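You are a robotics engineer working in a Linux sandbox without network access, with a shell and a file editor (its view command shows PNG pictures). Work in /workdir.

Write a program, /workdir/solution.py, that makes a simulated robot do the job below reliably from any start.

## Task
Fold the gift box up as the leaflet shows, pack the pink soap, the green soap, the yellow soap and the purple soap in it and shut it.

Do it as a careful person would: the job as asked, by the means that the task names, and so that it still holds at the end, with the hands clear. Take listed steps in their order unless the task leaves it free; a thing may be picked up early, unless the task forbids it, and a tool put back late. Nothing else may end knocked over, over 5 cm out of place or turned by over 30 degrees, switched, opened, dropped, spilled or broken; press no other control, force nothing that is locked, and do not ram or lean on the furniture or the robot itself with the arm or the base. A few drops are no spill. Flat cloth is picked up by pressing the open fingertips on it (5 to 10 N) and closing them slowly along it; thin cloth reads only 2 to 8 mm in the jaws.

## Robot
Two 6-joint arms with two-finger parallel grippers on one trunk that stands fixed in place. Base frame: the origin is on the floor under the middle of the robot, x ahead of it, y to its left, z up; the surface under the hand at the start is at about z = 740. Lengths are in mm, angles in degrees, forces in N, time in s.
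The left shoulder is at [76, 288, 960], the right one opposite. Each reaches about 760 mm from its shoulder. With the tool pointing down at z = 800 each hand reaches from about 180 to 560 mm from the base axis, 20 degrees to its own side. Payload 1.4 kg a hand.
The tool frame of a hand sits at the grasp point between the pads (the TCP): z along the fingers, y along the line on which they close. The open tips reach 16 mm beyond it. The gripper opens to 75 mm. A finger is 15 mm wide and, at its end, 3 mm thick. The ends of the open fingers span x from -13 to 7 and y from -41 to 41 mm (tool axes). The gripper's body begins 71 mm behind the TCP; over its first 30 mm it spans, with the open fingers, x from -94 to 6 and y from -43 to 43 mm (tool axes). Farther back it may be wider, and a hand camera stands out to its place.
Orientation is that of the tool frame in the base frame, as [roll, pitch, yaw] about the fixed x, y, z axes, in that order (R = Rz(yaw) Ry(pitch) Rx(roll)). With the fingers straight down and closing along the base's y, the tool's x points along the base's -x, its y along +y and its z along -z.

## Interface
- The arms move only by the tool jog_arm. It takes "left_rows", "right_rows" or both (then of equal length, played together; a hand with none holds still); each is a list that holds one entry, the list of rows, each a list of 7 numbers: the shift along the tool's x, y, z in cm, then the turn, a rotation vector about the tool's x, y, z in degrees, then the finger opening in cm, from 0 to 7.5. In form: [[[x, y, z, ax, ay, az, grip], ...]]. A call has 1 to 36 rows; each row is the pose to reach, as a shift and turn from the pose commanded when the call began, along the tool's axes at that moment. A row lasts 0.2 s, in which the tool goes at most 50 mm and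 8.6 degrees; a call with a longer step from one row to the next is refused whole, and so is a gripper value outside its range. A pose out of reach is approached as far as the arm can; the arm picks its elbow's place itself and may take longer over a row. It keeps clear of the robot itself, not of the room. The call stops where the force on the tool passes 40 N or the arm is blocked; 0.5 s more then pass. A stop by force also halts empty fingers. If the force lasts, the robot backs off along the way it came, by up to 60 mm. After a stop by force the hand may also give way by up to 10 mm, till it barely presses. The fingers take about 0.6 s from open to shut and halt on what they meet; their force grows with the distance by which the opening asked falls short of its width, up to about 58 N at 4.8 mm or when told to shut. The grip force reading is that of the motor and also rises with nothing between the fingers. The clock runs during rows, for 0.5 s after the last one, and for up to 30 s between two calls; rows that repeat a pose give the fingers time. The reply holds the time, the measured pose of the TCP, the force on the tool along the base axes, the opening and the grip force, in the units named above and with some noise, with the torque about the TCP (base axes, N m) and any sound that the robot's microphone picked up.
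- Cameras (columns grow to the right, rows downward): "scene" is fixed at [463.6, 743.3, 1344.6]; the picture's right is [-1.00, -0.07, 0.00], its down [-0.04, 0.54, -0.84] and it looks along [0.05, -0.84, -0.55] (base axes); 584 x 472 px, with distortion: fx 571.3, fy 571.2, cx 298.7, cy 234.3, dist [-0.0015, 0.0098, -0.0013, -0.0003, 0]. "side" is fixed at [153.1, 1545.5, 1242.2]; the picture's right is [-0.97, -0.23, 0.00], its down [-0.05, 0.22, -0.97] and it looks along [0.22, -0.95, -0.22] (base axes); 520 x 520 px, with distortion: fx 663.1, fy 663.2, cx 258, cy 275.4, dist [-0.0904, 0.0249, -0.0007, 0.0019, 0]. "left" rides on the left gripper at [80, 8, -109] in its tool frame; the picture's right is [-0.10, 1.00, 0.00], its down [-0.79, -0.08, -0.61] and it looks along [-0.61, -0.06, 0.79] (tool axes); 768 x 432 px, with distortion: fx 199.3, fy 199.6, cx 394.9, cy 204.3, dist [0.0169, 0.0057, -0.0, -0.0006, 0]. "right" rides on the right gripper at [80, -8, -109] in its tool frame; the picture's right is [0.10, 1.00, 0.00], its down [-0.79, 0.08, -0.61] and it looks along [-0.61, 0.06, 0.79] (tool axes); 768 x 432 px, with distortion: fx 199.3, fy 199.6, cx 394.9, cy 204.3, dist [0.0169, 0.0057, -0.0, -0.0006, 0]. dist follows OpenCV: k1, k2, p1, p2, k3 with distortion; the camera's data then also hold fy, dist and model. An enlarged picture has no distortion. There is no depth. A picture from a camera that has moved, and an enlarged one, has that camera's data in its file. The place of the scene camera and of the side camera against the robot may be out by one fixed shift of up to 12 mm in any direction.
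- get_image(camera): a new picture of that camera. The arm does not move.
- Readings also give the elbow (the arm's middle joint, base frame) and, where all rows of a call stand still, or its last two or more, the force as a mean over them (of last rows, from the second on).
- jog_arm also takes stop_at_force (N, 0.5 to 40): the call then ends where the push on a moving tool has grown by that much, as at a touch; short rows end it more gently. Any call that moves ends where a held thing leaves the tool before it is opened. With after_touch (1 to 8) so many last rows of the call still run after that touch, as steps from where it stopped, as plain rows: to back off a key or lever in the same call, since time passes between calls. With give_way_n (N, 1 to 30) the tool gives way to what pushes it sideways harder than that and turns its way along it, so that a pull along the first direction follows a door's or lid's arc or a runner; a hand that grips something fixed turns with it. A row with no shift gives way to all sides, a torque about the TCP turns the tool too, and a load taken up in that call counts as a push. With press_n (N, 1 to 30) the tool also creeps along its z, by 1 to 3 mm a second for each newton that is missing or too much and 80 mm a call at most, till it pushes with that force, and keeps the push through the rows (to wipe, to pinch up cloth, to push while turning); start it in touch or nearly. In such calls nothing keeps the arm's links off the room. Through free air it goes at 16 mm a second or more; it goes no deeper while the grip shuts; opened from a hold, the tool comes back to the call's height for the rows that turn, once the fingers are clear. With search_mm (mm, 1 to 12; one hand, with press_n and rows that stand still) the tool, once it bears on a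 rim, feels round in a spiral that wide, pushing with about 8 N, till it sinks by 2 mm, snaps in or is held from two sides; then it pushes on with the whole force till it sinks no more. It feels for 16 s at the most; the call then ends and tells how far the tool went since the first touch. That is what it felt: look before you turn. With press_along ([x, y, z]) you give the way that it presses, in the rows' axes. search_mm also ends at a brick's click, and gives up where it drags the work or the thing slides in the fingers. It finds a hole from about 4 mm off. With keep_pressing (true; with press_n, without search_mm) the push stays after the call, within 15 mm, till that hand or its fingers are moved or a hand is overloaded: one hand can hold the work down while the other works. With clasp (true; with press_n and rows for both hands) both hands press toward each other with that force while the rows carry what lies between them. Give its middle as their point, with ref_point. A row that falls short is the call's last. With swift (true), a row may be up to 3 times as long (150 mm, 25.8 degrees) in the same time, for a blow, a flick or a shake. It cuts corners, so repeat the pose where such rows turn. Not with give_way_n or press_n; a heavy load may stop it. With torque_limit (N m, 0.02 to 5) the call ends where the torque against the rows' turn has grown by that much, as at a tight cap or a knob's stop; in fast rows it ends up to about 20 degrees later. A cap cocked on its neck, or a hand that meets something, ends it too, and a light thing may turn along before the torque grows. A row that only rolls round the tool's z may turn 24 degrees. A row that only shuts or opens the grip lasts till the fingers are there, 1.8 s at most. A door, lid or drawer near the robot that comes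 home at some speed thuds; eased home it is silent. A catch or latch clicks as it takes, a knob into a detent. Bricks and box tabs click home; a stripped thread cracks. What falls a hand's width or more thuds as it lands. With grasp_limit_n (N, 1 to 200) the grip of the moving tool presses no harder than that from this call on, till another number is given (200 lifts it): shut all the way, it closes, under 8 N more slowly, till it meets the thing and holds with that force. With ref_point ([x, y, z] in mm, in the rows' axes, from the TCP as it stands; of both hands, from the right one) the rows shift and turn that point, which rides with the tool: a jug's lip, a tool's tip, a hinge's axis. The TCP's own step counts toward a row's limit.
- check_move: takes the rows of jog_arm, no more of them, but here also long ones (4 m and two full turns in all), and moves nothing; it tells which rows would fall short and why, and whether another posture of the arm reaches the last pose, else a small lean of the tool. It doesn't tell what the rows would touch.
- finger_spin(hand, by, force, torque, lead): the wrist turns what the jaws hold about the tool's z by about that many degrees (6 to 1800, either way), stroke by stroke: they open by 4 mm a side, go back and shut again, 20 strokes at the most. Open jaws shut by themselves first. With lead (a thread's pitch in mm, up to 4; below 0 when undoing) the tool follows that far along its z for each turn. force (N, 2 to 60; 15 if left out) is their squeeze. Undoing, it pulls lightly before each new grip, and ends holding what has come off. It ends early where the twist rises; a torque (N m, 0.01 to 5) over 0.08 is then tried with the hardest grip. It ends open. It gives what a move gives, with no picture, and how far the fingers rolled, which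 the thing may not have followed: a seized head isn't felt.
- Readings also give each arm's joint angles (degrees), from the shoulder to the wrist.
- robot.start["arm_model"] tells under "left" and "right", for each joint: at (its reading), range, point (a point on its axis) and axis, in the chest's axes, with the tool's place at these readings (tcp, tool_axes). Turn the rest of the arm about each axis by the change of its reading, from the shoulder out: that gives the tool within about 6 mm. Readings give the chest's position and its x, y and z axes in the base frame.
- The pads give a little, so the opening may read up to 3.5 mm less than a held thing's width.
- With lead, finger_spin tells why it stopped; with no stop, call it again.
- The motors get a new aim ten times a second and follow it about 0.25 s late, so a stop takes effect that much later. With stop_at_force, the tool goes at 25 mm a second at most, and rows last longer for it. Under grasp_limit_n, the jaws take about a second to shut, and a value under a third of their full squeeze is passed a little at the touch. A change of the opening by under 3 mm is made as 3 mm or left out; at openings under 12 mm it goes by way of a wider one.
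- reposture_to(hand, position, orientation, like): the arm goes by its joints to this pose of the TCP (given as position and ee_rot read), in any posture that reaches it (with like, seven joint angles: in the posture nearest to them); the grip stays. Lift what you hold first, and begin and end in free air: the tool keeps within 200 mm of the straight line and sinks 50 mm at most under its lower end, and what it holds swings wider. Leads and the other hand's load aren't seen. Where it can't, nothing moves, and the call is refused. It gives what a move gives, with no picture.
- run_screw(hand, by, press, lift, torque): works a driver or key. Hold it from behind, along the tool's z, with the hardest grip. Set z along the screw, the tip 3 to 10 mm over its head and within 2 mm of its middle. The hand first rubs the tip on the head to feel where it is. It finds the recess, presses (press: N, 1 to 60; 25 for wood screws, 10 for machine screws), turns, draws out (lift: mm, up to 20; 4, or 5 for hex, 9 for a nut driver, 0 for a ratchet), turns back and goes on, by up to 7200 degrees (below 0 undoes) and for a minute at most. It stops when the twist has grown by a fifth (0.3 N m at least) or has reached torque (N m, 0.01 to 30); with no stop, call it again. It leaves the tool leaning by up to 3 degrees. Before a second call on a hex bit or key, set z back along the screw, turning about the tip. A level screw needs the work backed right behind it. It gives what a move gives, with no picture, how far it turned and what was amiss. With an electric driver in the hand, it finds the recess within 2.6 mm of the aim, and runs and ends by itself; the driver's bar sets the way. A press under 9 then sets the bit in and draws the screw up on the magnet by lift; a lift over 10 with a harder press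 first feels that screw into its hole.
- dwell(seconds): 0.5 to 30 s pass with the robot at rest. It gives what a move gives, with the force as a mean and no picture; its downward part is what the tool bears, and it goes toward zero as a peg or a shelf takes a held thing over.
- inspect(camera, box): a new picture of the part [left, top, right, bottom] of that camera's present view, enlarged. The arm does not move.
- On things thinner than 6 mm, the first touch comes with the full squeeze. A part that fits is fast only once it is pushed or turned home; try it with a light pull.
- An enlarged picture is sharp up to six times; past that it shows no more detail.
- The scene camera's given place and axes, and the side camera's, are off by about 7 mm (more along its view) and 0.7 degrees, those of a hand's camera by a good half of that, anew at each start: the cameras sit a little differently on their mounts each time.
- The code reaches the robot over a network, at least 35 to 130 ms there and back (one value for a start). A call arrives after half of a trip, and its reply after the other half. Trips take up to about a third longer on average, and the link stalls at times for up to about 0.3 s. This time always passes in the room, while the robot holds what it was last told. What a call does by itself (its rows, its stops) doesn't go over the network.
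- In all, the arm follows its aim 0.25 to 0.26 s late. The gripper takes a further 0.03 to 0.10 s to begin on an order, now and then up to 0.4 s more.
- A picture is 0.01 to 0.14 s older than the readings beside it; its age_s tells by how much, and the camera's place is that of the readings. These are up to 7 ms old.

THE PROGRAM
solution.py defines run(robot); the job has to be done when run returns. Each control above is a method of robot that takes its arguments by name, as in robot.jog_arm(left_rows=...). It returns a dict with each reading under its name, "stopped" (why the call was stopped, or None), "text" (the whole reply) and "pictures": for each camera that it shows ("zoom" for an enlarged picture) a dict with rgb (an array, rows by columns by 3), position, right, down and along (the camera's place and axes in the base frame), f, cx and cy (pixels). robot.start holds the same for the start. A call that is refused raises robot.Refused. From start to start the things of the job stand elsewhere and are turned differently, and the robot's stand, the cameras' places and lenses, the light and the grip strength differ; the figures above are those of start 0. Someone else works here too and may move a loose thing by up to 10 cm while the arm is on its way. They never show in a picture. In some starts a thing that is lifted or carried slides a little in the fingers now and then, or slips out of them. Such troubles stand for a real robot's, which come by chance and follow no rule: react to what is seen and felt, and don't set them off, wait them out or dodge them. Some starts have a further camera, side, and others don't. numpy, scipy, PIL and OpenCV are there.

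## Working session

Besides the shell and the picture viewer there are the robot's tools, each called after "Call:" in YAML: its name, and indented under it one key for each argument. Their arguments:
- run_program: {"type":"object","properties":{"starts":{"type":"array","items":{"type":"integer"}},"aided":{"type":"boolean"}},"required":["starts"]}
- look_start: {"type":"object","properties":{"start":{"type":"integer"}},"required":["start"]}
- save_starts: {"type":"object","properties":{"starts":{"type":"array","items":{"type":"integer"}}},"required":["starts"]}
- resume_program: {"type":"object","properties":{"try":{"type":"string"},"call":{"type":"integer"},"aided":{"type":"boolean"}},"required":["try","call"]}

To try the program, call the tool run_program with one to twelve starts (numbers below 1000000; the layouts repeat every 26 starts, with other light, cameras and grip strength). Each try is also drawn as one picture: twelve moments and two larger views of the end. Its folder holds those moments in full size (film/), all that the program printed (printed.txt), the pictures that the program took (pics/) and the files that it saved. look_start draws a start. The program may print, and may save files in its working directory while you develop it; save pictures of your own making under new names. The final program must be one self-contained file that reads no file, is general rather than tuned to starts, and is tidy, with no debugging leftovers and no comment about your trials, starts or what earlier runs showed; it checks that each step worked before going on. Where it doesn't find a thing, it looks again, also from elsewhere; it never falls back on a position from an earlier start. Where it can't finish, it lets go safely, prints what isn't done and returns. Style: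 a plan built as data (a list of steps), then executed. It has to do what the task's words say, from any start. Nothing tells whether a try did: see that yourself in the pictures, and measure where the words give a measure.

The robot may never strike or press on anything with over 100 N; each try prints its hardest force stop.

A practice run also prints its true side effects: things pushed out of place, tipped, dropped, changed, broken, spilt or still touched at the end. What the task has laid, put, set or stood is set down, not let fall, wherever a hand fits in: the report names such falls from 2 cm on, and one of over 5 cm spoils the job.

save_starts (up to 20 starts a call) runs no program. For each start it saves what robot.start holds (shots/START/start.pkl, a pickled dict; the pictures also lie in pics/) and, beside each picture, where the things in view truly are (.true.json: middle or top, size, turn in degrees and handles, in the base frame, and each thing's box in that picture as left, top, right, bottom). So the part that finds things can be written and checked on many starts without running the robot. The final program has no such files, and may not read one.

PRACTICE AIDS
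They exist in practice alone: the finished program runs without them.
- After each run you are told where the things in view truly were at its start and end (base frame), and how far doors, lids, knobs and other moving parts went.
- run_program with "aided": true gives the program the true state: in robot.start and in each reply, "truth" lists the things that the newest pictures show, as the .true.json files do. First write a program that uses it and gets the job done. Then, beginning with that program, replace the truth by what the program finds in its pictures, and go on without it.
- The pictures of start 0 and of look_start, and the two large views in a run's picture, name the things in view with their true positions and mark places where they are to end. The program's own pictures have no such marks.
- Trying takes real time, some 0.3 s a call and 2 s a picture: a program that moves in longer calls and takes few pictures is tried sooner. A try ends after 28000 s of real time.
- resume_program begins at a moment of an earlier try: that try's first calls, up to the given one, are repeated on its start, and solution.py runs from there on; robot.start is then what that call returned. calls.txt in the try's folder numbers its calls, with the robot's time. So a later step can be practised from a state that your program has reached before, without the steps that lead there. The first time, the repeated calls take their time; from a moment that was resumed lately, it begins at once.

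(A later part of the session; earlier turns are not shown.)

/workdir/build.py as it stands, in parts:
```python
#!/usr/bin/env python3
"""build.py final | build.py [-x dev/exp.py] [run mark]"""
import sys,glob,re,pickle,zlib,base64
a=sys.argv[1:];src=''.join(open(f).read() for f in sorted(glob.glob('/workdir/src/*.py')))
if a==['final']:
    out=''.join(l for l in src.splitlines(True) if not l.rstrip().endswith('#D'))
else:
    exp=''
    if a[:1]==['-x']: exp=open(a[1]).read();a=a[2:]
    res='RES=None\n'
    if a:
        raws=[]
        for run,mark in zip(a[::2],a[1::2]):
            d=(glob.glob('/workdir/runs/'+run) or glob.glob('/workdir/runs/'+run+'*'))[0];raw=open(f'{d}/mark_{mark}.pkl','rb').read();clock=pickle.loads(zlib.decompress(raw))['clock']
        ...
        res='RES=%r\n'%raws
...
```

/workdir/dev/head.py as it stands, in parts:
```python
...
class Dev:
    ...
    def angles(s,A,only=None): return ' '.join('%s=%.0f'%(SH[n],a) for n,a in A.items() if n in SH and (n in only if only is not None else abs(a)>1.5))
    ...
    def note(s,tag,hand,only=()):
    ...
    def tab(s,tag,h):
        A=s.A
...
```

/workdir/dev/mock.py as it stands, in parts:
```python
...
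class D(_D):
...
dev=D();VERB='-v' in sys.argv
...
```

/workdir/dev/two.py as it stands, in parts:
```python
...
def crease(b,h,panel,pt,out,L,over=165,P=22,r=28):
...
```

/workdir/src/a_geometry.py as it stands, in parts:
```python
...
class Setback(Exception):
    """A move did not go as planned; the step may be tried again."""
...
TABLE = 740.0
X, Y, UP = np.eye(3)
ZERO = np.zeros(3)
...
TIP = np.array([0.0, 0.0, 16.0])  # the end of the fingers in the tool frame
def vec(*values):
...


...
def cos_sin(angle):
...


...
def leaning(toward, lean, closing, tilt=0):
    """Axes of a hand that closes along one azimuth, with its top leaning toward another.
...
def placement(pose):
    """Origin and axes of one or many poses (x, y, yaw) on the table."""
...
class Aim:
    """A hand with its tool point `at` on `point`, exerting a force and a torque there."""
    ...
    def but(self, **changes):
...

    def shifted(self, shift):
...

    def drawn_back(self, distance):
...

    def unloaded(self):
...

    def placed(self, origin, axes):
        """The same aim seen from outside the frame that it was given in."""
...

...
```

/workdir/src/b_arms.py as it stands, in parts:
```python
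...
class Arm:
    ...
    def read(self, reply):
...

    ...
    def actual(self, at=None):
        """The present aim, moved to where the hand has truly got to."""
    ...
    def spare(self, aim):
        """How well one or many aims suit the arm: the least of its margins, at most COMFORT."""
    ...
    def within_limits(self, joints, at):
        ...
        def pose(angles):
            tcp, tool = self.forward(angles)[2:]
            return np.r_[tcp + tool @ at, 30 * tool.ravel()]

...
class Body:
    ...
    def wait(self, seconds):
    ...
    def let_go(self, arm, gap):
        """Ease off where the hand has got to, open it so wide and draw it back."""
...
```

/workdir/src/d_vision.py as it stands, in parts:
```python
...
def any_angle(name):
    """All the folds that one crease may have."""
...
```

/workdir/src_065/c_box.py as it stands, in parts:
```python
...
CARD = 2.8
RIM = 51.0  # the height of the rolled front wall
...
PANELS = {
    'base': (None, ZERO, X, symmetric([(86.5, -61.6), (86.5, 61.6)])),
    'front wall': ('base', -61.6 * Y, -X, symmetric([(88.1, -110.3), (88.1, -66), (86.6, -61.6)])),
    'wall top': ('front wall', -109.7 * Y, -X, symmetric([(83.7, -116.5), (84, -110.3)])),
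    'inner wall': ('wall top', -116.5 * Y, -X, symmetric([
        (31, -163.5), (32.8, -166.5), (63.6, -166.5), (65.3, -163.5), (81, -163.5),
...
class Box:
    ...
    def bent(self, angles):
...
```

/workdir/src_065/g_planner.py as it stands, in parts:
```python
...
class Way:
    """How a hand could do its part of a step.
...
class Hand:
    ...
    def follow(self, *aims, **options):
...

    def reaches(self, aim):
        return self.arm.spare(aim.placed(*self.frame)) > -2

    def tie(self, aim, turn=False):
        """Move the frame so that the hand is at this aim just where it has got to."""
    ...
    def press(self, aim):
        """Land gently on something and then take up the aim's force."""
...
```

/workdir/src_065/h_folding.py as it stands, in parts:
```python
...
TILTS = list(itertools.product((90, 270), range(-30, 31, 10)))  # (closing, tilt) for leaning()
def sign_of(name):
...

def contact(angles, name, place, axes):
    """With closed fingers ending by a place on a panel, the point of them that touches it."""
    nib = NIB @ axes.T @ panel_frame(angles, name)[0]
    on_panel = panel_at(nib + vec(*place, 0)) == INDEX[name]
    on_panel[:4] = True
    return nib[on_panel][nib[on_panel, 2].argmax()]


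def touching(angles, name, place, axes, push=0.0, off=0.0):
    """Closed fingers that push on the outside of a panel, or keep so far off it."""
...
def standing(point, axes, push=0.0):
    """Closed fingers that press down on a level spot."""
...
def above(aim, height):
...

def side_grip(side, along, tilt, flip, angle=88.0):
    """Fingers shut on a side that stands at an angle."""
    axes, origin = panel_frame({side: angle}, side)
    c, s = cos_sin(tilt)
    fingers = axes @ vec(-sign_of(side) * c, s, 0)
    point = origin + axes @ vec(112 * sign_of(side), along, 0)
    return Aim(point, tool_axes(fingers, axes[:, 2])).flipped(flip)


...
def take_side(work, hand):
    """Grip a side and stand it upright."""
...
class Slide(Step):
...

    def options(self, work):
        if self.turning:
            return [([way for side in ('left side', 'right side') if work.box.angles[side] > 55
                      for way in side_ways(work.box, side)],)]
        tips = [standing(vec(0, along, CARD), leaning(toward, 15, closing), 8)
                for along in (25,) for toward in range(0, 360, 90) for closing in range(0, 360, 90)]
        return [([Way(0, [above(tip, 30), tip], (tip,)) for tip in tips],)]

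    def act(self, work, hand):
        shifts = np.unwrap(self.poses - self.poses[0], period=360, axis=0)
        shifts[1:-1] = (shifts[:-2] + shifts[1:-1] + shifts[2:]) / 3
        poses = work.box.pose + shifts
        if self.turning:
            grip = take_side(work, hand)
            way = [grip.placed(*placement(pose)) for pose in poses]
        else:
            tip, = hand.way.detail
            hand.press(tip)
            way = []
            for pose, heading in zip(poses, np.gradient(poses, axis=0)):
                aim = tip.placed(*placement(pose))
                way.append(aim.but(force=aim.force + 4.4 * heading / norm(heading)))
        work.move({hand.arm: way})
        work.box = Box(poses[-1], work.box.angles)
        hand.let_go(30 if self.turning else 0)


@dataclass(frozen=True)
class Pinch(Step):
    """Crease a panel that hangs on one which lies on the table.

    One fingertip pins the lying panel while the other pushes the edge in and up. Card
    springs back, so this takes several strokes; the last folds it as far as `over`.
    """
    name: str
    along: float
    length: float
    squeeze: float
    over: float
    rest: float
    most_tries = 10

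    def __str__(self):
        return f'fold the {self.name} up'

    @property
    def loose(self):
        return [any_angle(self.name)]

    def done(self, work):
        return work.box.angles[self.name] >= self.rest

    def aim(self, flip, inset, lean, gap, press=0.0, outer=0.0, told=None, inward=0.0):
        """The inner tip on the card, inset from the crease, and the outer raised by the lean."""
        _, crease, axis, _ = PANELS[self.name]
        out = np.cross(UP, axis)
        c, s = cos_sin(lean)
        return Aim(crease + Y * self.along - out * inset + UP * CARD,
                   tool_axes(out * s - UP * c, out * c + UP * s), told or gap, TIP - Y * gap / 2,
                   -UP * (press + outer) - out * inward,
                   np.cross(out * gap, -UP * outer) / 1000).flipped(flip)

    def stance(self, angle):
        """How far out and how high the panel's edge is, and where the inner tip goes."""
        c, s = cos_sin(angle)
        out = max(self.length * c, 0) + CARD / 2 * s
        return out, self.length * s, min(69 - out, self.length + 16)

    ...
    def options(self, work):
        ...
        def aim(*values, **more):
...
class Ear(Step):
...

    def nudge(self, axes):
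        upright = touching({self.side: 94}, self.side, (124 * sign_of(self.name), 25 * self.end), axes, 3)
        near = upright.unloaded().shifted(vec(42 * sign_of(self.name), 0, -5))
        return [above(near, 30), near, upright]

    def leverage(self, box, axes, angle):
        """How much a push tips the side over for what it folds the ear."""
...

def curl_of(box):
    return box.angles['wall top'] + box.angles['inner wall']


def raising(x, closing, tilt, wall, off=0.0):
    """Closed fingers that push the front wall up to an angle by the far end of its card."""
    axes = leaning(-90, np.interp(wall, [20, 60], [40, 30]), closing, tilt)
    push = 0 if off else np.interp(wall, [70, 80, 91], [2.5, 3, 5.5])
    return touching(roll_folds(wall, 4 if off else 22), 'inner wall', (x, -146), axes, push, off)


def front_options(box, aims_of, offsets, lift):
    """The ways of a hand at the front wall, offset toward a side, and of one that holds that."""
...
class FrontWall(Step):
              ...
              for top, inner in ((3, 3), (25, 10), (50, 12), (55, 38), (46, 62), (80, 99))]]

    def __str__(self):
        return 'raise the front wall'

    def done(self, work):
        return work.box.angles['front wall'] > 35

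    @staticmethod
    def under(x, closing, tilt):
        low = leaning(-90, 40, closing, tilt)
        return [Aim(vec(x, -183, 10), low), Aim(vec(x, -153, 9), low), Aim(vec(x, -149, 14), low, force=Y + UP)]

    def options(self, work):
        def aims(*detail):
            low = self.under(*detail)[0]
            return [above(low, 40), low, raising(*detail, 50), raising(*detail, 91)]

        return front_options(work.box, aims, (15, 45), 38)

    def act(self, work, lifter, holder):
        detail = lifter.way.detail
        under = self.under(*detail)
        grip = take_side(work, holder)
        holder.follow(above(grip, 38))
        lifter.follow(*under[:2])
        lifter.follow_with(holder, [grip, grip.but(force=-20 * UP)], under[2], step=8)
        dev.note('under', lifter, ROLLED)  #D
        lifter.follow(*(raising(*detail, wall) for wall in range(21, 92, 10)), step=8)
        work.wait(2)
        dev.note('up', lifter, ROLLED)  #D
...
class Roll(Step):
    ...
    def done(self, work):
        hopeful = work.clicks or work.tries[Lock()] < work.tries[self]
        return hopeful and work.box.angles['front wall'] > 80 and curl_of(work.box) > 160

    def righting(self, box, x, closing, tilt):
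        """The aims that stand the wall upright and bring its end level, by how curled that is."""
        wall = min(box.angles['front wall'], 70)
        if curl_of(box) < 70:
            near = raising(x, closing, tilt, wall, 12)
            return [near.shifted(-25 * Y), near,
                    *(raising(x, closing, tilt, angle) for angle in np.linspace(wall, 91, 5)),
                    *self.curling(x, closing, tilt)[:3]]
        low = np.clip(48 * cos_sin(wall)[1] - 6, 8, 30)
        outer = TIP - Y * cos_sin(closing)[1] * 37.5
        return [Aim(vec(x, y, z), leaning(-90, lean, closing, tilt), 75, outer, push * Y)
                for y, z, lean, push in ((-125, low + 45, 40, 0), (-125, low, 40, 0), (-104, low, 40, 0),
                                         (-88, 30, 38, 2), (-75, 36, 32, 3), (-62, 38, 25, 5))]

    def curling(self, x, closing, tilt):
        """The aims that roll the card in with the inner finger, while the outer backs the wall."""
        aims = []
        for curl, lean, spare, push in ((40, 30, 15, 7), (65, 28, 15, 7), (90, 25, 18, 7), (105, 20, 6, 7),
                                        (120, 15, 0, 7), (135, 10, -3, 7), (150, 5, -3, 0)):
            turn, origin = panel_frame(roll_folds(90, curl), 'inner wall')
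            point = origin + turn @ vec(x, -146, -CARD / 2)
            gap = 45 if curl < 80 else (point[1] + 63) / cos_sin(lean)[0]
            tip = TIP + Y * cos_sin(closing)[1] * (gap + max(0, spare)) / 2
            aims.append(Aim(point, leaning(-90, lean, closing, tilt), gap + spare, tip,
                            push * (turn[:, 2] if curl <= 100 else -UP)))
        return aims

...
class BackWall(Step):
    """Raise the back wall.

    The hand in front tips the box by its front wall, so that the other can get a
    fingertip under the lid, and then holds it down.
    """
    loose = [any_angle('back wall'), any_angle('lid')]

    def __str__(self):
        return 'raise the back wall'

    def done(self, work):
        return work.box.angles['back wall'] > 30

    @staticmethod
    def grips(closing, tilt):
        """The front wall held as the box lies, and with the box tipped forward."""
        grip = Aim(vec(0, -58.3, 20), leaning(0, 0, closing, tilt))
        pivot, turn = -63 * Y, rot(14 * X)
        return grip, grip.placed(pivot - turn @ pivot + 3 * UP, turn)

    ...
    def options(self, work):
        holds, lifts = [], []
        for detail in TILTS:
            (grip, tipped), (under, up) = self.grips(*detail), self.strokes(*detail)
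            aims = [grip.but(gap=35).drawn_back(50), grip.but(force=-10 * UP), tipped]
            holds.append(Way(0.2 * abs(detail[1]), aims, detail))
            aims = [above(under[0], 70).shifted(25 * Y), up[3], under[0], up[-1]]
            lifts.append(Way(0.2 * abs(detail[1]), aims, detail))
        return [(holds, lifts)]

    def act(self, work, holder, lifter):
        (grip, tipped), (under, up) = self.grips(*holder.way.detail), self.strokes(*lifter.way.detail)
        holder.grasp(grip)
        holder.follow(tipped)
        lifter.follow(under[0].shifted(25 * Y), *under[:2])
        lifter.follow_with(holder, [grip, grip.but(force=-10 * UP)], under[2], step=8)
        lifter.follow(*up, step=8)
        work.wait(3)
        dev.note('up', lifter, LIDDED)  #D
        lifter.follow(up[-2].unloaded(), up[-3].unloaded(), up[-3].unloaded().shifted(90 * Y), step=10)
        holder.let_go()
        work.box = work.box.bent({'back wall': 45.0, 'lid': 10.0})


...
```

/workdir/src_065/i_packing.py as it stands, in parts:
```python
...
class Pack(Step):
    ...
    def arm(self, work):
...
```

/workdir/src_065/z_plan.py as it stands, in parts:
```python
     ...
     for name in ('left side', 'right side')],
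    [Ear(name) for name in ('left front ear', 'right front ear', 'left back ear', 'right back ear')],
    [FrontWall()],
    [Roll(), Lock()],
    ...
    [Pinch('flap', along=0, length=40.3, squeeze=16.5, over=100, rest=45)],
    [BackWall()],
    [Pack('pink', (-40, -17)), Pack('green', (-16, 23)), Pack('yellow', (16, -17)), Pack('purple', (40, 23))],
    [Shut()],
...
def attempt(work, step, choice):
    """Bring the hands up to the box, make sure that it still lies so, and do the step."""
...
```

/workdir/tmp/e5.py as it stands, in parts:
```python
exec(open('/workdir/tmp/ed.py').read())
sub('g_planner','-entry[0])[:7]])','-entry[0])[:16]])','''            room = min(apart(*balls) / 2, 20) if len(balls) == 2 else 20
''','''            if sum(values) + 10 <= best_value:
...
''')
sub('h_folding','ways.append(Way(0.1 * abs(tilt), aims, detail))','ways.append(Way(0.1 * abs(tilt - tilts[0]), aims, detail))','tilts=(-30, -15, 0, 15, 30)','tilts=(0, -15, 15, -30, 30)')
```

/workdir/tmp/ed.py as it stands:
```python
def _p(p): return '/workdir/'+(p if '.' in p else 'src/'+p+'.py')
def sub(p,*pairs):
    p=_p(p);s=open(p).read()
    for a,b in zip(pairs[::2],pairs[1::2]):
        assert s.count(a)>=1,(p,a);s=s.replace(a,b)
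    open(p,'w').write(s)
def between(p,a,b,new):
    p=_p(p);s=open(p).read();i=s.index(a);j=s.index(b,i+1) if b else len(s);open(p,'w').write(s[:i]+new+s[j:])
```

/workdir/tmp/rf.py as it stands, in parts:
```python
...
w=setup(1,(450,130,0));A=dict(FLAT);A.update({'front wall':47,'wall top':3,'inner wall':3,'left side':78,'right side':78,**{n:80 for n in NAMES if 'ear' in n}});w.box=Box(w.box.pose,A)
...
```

```bash
cd /workdir; python3 - <<'E'
exec(open('/workdir/tmp/ed.py').read())
sub('b_arms','30 * tool.ravel()','45 * tool.ravel()')
between('h_folding','''@dataclass(frozen=True)
class Ear(Step):''','''    def nudge(self, axes):''','''@dataclass(frozen=True)
class Ear(Step):
    """Sweep an ear in as far as `over` with closed fingers while the other hand pins the box.

    That bends a free side out, so the fingers then push it upright again.
    """
    name: str
    over: float
    rest: float
    pin: tuple

    def __str__(self):
        return f'fold the {self.name} in'

    @property
    def side(self):
        return PANELS[self.name][0]

    @property
    def loose(self):
        return [any_angle(self.name)]

    @property
    def end(self):
        return -1 if 'front' in self.name else 1

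    def done(self, work):
        return work.box.angles[self.name] >= self.rest and work.box.angles[self.side] >= 72

    def spot(self, box, angle):
        """The folds at which the ear is met at an angle, and the place on it to push."""
        side = np.interp(angle, [0, 10, 90, 150, 165], [box.angles[self.side], 84, 82, 76, 71])
        place = (sign_of(self.name) * np.interp(angle, [30, 120], [104, 114]),
                 self.end * np.interp(angle, [0, 70], [110 - 2 * self.end, 100]))
        return {self.name: angle, self.side: 87 if is_rolled(box) else side}, self.name, place

    def sweep(self, box, axes, count):
        begin = box.angles[self.name]
        aims = [touching(*self.spot(box, angle), axes) for angle in np.linspace(begin, self.over, count)]
        near = touching(*self.spot(box, begin), axes, off=10)
        return [above(near, 50), near, *aims]

''')
between('h_folding','''    def options(self, work):
        box, sweeps = work.box, []''','''def raising(''','''    def options(self, work):
        box, sweeps = work.box, []
        for toward, lean, closing in itertools.product(range(0, 360, 45), (12, 24), range(0, 360, 45)):
            axes = leaning(toward, lean, closing)
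            early, later, last = (self.leverage(box, axes, angle) for angle in (5, 25, self.over))
            cost = 8 * last + 0.1 * lean + (0 if is_rolled(box) else 25 * max(early, later))
            sweeps.append((cost, axes))
        least = min(cost for cost, _ in sweeps)
        sweeps = [Way(cost - least, self.sweep(box, axes, 3) + self.nudge(box, axes), (axes,))
                  for cost, axes in sweeps if cost < least + 9]
        pins = []
        for off, lean, closing in itertools.product((-40, 0, 40), (10, 25), range(0, 360, 45)):
            pin = standing(vec(*self.pin), leaning(off - 90 * self.end, lean, closing), 20)
            pins.append(Way(0.03 * abs(off), [above(pin, 30), pin], (pin,)))
        return [(sweeps, pins)[::-self.end]]

    def act(self, work, *hands):
        sweeper, holder = hands[::-self.end]
        (axes,), (pin,) = sweeper.way.detail, holder.way.detail
        holder.press(pin)
        if work.box.angles[self.name] < self.rest:
            aims = self.sweep(work.box, axes, 14)
            sweeper.follow(*aims[:2], step=15)
            sweeper.follow(*aims[2:4], step=5)
            sweeper.follow(*aims[4:])
            work.wait(3)
            dev.note('swept', sweeper, (self.name, self.side))  #D
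            back = [touching(*self.spot(work.box, angle), axes) for angle in np.linspace(self.over, 80, 8)]
            sweeper.follow(*back, above(back[-1], 50))
            work.box = work.box.bent({self.name: 0.66 * (self.over - 25)})
        if nudge := self.nudge(work.box, axes):
            near, upright = nudge
            sweeper.follow(above(near, 30), near)
            sweeper.follow(upright, upright, step=6)
            dev.note('nudged', sweeper, (self.name, self.side))  #D
            sweeper.follow(near, above(near, 30))
            work.box = work.box.bent({self.side: 79.0})
        holder.let_go(0)


def roll_folds(wall, curl):
    top = min(max(curl / 2, curl - 11), 90)
    return {'front wall': wall, 'wall top': top, 'inner wall': curl - top}


''')
sub('h_folding','''    def nudge(self, axes):
        upright = touching({self.side: 94}, self.side, (124 * sign_of(self.name), 25 * self.end), axes, 3)
        near = upright.unloaded().shifted(vec(42 * sign_of(self.name), 0, -5))
        return [above(near, 30), near, upright]
''','''    def nudge(self, box, axes):
        upright = touching({self.side: 94}, self.side, (124 * sign_of(self.name), 25 * self.end), axes, 3)
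        near = upright.unloaded().shifted(vec(42 * sign_of(self.name), 0, -5))
        return [] if is_rolled(box) else [near, upright]
''','''def contact(angles''','''def curl_of(box):
    return box.angles['wall top'] + box.angles['inner wall']


def is_rolled(box):
    return box.angles['front wall'] > 80 and curl_of(box) > 160


def contact(angles''',
'''return hopeful and work.box.angles['front wall'] > 80 and curl_of(work.box) > 160''','''return hopeful and is_rolled(work.box)''',
'''[near.shifted(-25 * Y), near,''','''[near.shifted(-12 * Y), near,''')
between('h_folding','''        low = np.clip(48 * cos_sin(wall)''','''    def curling(''','''        low = np.clip(48 * cos_sin(wall)[1] - 6, 8, 30)
        return [Aim(vec(x, y, z), leaning(-90, lean, closing, tilt), gap,
                    TIP - Y * cos_sin(closing)[1] * gap / 2, push * Y)
                for y, z, lean, gap, push in (
                    (-122, low + 45, 38, 75, 0), (-122, low, 38, 75, 0), (-104, low, 38, 75, 0),
                    (-88, 30, 38, 75, 2), (-75, 37, 38, 75, 3), (-63, 41, 38, 75, 5),
                    (-63, 41, 38, 45, 5), (-63, 37, 25, 42, 5))]

''')
between('h_folding','''    def options(self, work):
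        def aims(*detail):
            first = self.righting''','''@dataclass(frozen=True)
class Lock''','''    def options(self, work):
        def aims(*detail):
            first = self.righting(work.box, *detail)
            return [*first[:2], first[-4], first[-3], first[-1], self.curling(*detail)[5],
                    self.squeezing(*detail, 9, 16, 1.5)]

        return front_options(work.box, aims, (0, -25), 0)

    def act(self, work, roller, holder):
        holder.follow(take_side(work, holder).but(force=-20 * UP))
        roller.follow(*self.righting(work.box, *roller.way.detail), step=8)
        dev.tab('90', roller)  #D
        with suppress(Slip):
            roller.follow(*self.curling(*roller.way.detail)[3:], step=4, grasp_limit_n=25)
        dev.tab('curled', roller)  #D
        shut = False
        for _ in range(6):
            shut = self.squeeze(roller, 0 if shut else 8) and self.rock(work, roller)
            if work.clicks >= 2:
                break
        roller.follow(above(self.squeezing(*roller.way.detail, 0).but(gap=28), 45), grasp_limit_n=200)
        dev.tab('out', roller)  #D
        holder.let_go()
        work.box = work.box.bent({'front wall': 90.0, 'wall top': 80.0, 'inner wall': 99.0})

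    def squeeze(self, hand, lean):
        """Shut the roll, with an upward pull that lifts its tabs over the base. Tells if it shut."""
        aims = [self.squeezing(*hand.way.detail, lean * part, -2).shifted(-4 * UP) for part in (1, 0.5, 0, 0, 0)]
        with suppress(Slip):
            hand.follow(aims[0].unloaded().but(gap=26).shifted(Y * lean / 2), step=4)
        with suppress(Slip):
            hand.follow(*aims[1:], grasp_limit_n=200)
        dev.tab('shut', hand)  #D
        if not 6 < hand.arm.gap < 30:
            raise Setback('the roll is not between the fingers')
        return hand.arm.gap < 12

    def rock(self, work, hand):
        """Rock the squeezed roll toward the lid; then open the fingers and stand them upright."""
        def squeezing(*values):
            return self.squeezing(*hand.way.detail, *values)

        frame = hand.frame
        hand.tie(squeezing(0))
        hand.follow(squeezing(0, 16))
        torque = 0.3 + 0.062 * np.clip(TABLE + RIM - hand.arm.actual().point[2], 12, 30)
        for lean in (6, 9, 12):
            rocked = squeezing(lean, 16, torque)
            hand.follow(rocked, rocked, turn=2)
            dev.tab('rocked %d' % lean, hand)  #D
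            if work.clicks >= 2:
                break
        hand.follow(rocked.but(force=ZERO))
        hand.follow(*[rocked.but(force=ZERO, torque=rocked.torque * part, gap=28) for part in (1, 0.7, 0)])
        dev.tab('opened', hand)  #D
        hand.frame = frame
        hand.follow(squeezing(0).but(gap=28))
        return True


''')
sub('h_folding','''    loose = [any_angle('back wall'), any_angle('lid')]
''','''    loose = [[{'back wall': wall, 'lid': lid} for wall in np.arange(1, 62, 6.0) for lid in np.arange(1, 62, 6.0)]]
''')
between('h_folding','''    @staticmethod
    def strokes(closing, tilt):''','''    def options(self, work):
        holds, lifts''','''    @staticmethod
    def strokes(box, closing, tilt):
        """The aims that go under the lid, and those that raise it, ever nearer to its crease."""
        low = leaning(90, 40, closing, tilt)
        under = [Aim(vec(0, 250, 10), low), Aim(vec(0, 206, 10), low),
                 Aim(vec(0, 203, 16), low, force=UP - Y)]
        up = []
        for wall in np.linspace(14, 86, 7):
            lid = min(9 + wall / 12 + 1.3 * box.angles['lid'], 75)
            out, push = (np.interp(wall + lid, [23, 50, 79, 102], values)
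                         for values in ([92, 80, 42, 26], [1.5, 2, 2.5, 3.5]))
            up.append(touching({'back wall': wall, 'lid': lid}, 'lid', (0, 109.6 + out), low, push))
        return under, up

''')
sub('h_folding','self.strokes(*detail)','self.strokes(work.box, *detail)',
'''        (grip, tipped), (under, up) = self.grips(*holder.way.detail), self.strokes(*lifter.way.detail)
''','''        grip, tipped = self.grips(*holder.way.detail)
        under, up = self.strokes(work.box, *lifter.way.detail)
''')
sub('g_planner','''    def reaches(self, aim):
        return self.arm.spare(aim.placed(*self.frame)) > -2

''','')
sub('z_plan','''    [Ear(name) for name in ('left front ear', 'right front ear', 'left back ear', 'right back ear')],
''','''    [Ear(name, over=152, rest=75, pin=(0, 128, CARD)) for name in ('left front ear', 'right front ear')]
    + [Ear(name, over=165, rest=75, pin=(0, -128, CARD)) for name in ('left back ear', 'right back ear')],
''','''    [BackWall()],
''','''    [Ear(name, over=160, rest=86, pin=(0, -58, RIM)) for name in ('left back ear', 'right back ear')],
    [BackWall()],
''')
E
grep -n "reaches(" src/*.py; cat dev/mock.py
```

```text
"""planning dry run with a kinematic robot: python3 dev/mock.py N..."""
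exec(open('/workdir/tmp/pre2.py').read())
src=open('/workdir/src/z_plan.py').read();exec(src);ROLLED=LIDDED=()
class D(_D):
    def log(s,*a):
        if VERB and not str(a[0]).startswith('    '): print(*a)
dev=D();VERB='-v' in sys.argv
def one(n):
    st=pickle.load(open(f'/workdir/shots/{n}/start.pkl','rb'))
    class Rob:
        start=st;rows=0
        def jog_arm(s,**k):
            r=dict(st,stopped=None,text='');s.rows+=max(len(v[0]) for n,v in k.items() if 'rows' in n)+3
            for a in w.arms:
                p,R=a.forward(a.joints_at(a.aim)[0])[2:];r[a.name+'_position']=p;r[a.name+'_ee_rot']=Rotation.from_matrix(R).as_euler('xyz',degrees=True);r[a.name+'_finger_gap']=(a.aim.gap or 6.5) if a.aim.gap<55 else 70
            s.last=r;return r
        def dwell(s,seconds): return s.last
    w=Workplace(Rob());balls=np.vstack([a.balls(a.aim) for a in w.arms])
    V=[View(st['pictures'][c],*camera_pose(st['pictures'][c]),balls,sl) for c,sl in(('left',(10,3)),('right',(10,3)),('scene',(6,.6)))]
    b,_=refined(Box(vec(*TRUE[n]),FLAT),V,COARSE);w.box=b;w.table=Table(V,b);w.look=lambda *a,**k:True;w.settle=lambda a:None
    w.soaps={c:vec(*t['centre'][:2],SOAP_TOP) for c,t in zip(HUES,[t for t in json.load(open(f'/workdir/shots/{n}/pics/000_right.true.json'))['things'] if t['name']=='soap'])}
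    def find(c):
        o,R=placement(w.box.pose);l=((w.soaps[c]-o)@R)[:2]
        if (abs(l)<[57,31]).all(): w.packed[c]=l
    w.find_soap=find;w.holds_soap=lambda a:True
    out=[];t0=time.time()
    try:
        for stage,later in zip(PLAN,PLAN[1:]+[[]]):
            for _ in range(30):
                steps=[s for s in stage if not s.done(w)]
                if not steps: break
                step,choice=next_move(w,steps,later);dev.log(step if type(step) is not Slide else 'slide',w.box.pose,'%.0f'%(time.time()-t0));attempt(w,step,choice)
                if type(step) is Slide: out.append('>%d,%d,%d'%(*w.box.pose[:2],wrapped(w.box.pose[2])));continue
                if type(step) is Pinch:
                    a=w.box.angles[step.name];w.box=w.box.bent({step.name:a+23 if a<40 else step.rest+5})
                    if a<40 and not step.done(w): continue
                if type(step) is Roll: w.clicks=2
                if type(step) is Pack: out.append(step.colour[:2]+'%d,%d'%tuple(w.packed[step.colour]));continue
                out.append(type(step).__name__[:2]+''.join(a.name[0] for a,_ in choice))
            else: raise Stuck('loop')
    except (Setback,Stuck) as e:
        if VERB: import traceback;traceback.print_exc();tb=e.__traceback__;exec('while tb.tb_next: tb=tb.tb_next',globals(),d:={'tb':tb});L=d['tb'].tb_frame.f_locals;print({k:v for k,v in L.items() if k in('free','before','room','part')},[(round(o[0])) for o in L.get('options',[])])
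        out.append('FAIL %s: %s'%(steps[0],e))
    print(n,TRUE[n],' '.join(out),'| %.0fs cpu %.0fs robot'%(time.time()-t0,w.robot.rows*.2),flush=True)
for n in sys.argv[1:]:
    if n.isdigit(): one(int(n))
```

```bash
cd /workdir; python3 - <<'E'
exec(open('/workdir/tmp/ed.py').read())
sub('h_folding','''    rest: float
    pin: tuple
''','''    rest: float
''','''while the other hand pins the box.
''','''while the other hand holds the box.
''','''        pins = []
        for off, lean, closing in itertools.product((-40, 0, 40), (10, 25), range(0, 360, 45)):
            pin = standing(vec(*self.pin), leaning(off - 90 * self.end, lean, closing), 20)
            pins.append(Way(0.03 * abs(off), [above(pin, 30), pin], (pin,)))
        return [(sweeps, pins)[::-self.end]]
''','''        return [(sweeps, self.holds(box))[::-self.end]]

    def holds(self, box):
        """The ways to pin the far end of the blank, or to grip the front wall once it is rolled."""
        if is_rolled(box):
            grips = [front_grip(-50 * sign_of(self.name), *detail) for detail in TILTS]
            return [Way(0.1 * abs(tilt), [grip.but(gap=35).drawn_back(50), grip], (grip,))
                    for grip, (_, tilt) in zip(grips, TILTS)]
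        ways = []
        for off, lean, closing in itertools.product((-40, 0, 40), (10, 25), range(0, 360, 45)):
            pin = standing(vec(0, -128 * self.end, CARD), leaning(off - 90 * self.end, lean, closing), 20)
            ways.append(Way(0.03 * abs(off), [above(pin, 30), pin], (pin,)))
        return ways
''','''        (axes,), (pin,) = sweeper.way.detail, holder.way.detail
        holder.press(pin)
''','''        (axes,), (hold,) = sweeper.way.detail, holder.way.detail
        (holder.grasp if is_rolled(work.box) else holder.press)(hold)
''','''            work.box = work.box.bent({self.side: 79.0})
        holder.let_go(0)
''','''            work.box = work.box.bent({self.side: 79.0})
        holder.let_go(holder.way.aims[0].gap)
''','''def side_grip(side''','''def front_grip(x, closing, tilt):
    """Fingers shut on the rolled front wall."""
    return Aim(vec(x, -58.3, 22), leaning(0, 0, closing, tilt))


def side_grip(side''','''        grip = Aim(vec(0, -58.3, 20), leaning(0, 0, closing, tilt))
''','''        grip = front_grip(0, closing, tilt)
''')
sub('z_plan',', pin=(0, 128, CARD)','',', pin=(0, -128, CARD)','',', pin=(0, -58, RIM)','')
sub('dev/mock.py','(a.aim.gap or 6.5)','(a.aim.gap or (8 if is_rolled(w.box) or "Roll" in CUR[0] else 6.5) if a.aim.force[2]>-19 and "Roll" in CUR[0] and abs(((a.aim.point-placement(w.box.pose)[0])@placement(w.box.pose)[1])[0])<60 else a.aim.gap or 6.5)','dev=D();','CUR=[""];dev=D();','attempt(w,step,choice)','CUR[0]=type(step).__name__;attempt(w,step,choice)',"if type(step) is Roll: w.clicks=2","if type(step) is Roll: w.clicks=2;w.box=w.box.bent({'left back ear':78})")
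E
python3 tmp/rf.py | sed 's/np.int64//g' | tail -2; time ./mockall 1 9 11 13 24 0; cat tmp/mock.txt | cut -c1-330
```

```text
roll the front wall over the ears [(326), (285), (169)]
raise the front wall [(629), (579), (481)]
0:7 1:5 9:4 11:9 13:10 24:6 9 (417, 64, 5) Pil >439,82,65 Pil Earl >399,102,-4 Earl Earl Earl Frrl Rorl Lol Pil >479,102,55 Pil Pil >439,22,15 Earl Barl pi-40,-16 gr-16,23 ye16,-17 pu39,23 Shrl | 38s cpu 848s robot
1 (432, 251, 0) Pil >432,214,129 Pil Ealr Ealr Ealr >332,234,0 Earl Frrl >372,114,-10 Rorl Lol Pil >492,154,59 Pil Pil >392,94,9 Earl Barl pi-40,-17 gr-16,22 ye16,-16 pu39,23 Shrl | 39s cpu 877s robot
11 (577, 180, 41) >477,182,41 Pil >457,182,81 Pil >457,182,-18 Earl Earl Earl >437,182,-48 Earl Frrl >437,82,-58 Rorl Lol >497,142,-8 >597,142,71 Pil Pil >477,82,11 Pil >417,102,-8 Earl Barl pi-40,-16 gr-15,23 ye15,-17 pu40,23 Shrl | 52s cpu 906s robot
13 (454, 32, 5) >421,143,5 Pil >421,203,135 Pil Ealr Ealr Ealr >441,83,175 Ealr Frlr >421,83,-144 Rolr Lol >501,63,135 Pir Pir >381,63,175 Pir Ealr >381,123,175 Balr >361,83,175 pi-39,-17 >381,23,-134 gr-15,22 ye16,-17 pu39,23 >361,83,165 Shlr | 79s cpu 956s robot
24 (502, 113, -23) >429,199,-22 Pil >429,199,127 Pil Ealr Ealr Ealr >469,199,177 Ealr >429,159,-142 Frlr Rolr Lol >309,279,-92 Pil Pil >349,139,-2 Pil Earl Barl pi-40,-16 gr-16,23 ye16,-16 pu39,23 Shrl | 45s cpu 877s robot
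0 (457, 23, 77) >461,71,77 Pil >401,211,-42 Pil Earl Earl Earl >481,171,-12 Earl Frrl >401,91,-12 Rorl Lol Pil >501,91,57 Pil Pil >481,11,27 Earl Barl pi-40,-16 gr-15,22 >441,-8,17 ye16,-17 pu40,23 Shrl | 54s cpu 908s robot
real	2m55.203s
user	4m52.300s
sys	0m12.683s
```

```bash
cd /workdir; grep -h "SETBACK\|UNSURE" runs/065_start*/log.txt | cut -c6-70 | sed 's/UNSURE.*/UNSURE/' | sort | uniq -c | sort -rn; grep -B3 -A3 "held thing" runs/065_start42/log.txt | cut -c1-170 | head -20; ./build.py; cp -r src src_066
```

```text
     27 SETBACK the roll is not between the fingers
     26   UNSURE
     13 SETBACK there is no good place for the box
      3 SETBACK the arm stopped (stopped in row 2 (left hand): the force 
      2 SETBACK the box is not where it was
      2 SETBACK the arm stopped (stopped in row 3 (left hand): the force 
      2 SETBACK the arm stopped (stopped in row 10 (right hand): the held
      1 SETBACK the arm stopped (stopped in row 9 (left hand): the force 
      1 SETBACK the arm stopped (stopped in row 8 (left hand): the force 
      1 SETBACK the arm stopped (stopped in row 5 (right hand): the held 
      1 SETBACK the arm stopped (stopped in row 3 (right hand): the held 
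      1 SETBACK the arm stopped (stopped in row 19 (left hand): the force
      1 SETBACK the arm stopped (stopped in row 16 (left hand): the force
      1 SETBACK the arm stopped (stopped in row 10 (left hand): the held 
      1 SETBACK the arm stopped (out of reach)
1151     settled right 0 [ 0.4  1.5 -0.2]
1152     round lag [-0.9 -0.8  0.6] z 749.9 F [ 2.  0. -2.] g 58.1 tilt 21 soap-tip [-3. -0.] z 754 tilt 0
1156     gripped lag [-0.4  0.4  2.8] z 747.7 F [-1. -1. -0.] g 37.1 tilt 21 soap-tip [-3.  1.] z 754 tilt 0
1158     TEXT stopped in row 5 (right hand): the held thing left the tool; the commanded pose is now the measured one
1158 SETBACK the arm stopped (stopped in row 5 (right hand): the held thing left the tool; the commanded pose is now the measured one)
1165   look [352, 353, 354] 1081 0.83 [] [400.   87.8  -1.9]  err [-1.   0.8  0.1] 
1165     spotted gr [ 467. -105.]
1165 == pack the green soap [400.   87.8  -1.9] real 1980
```

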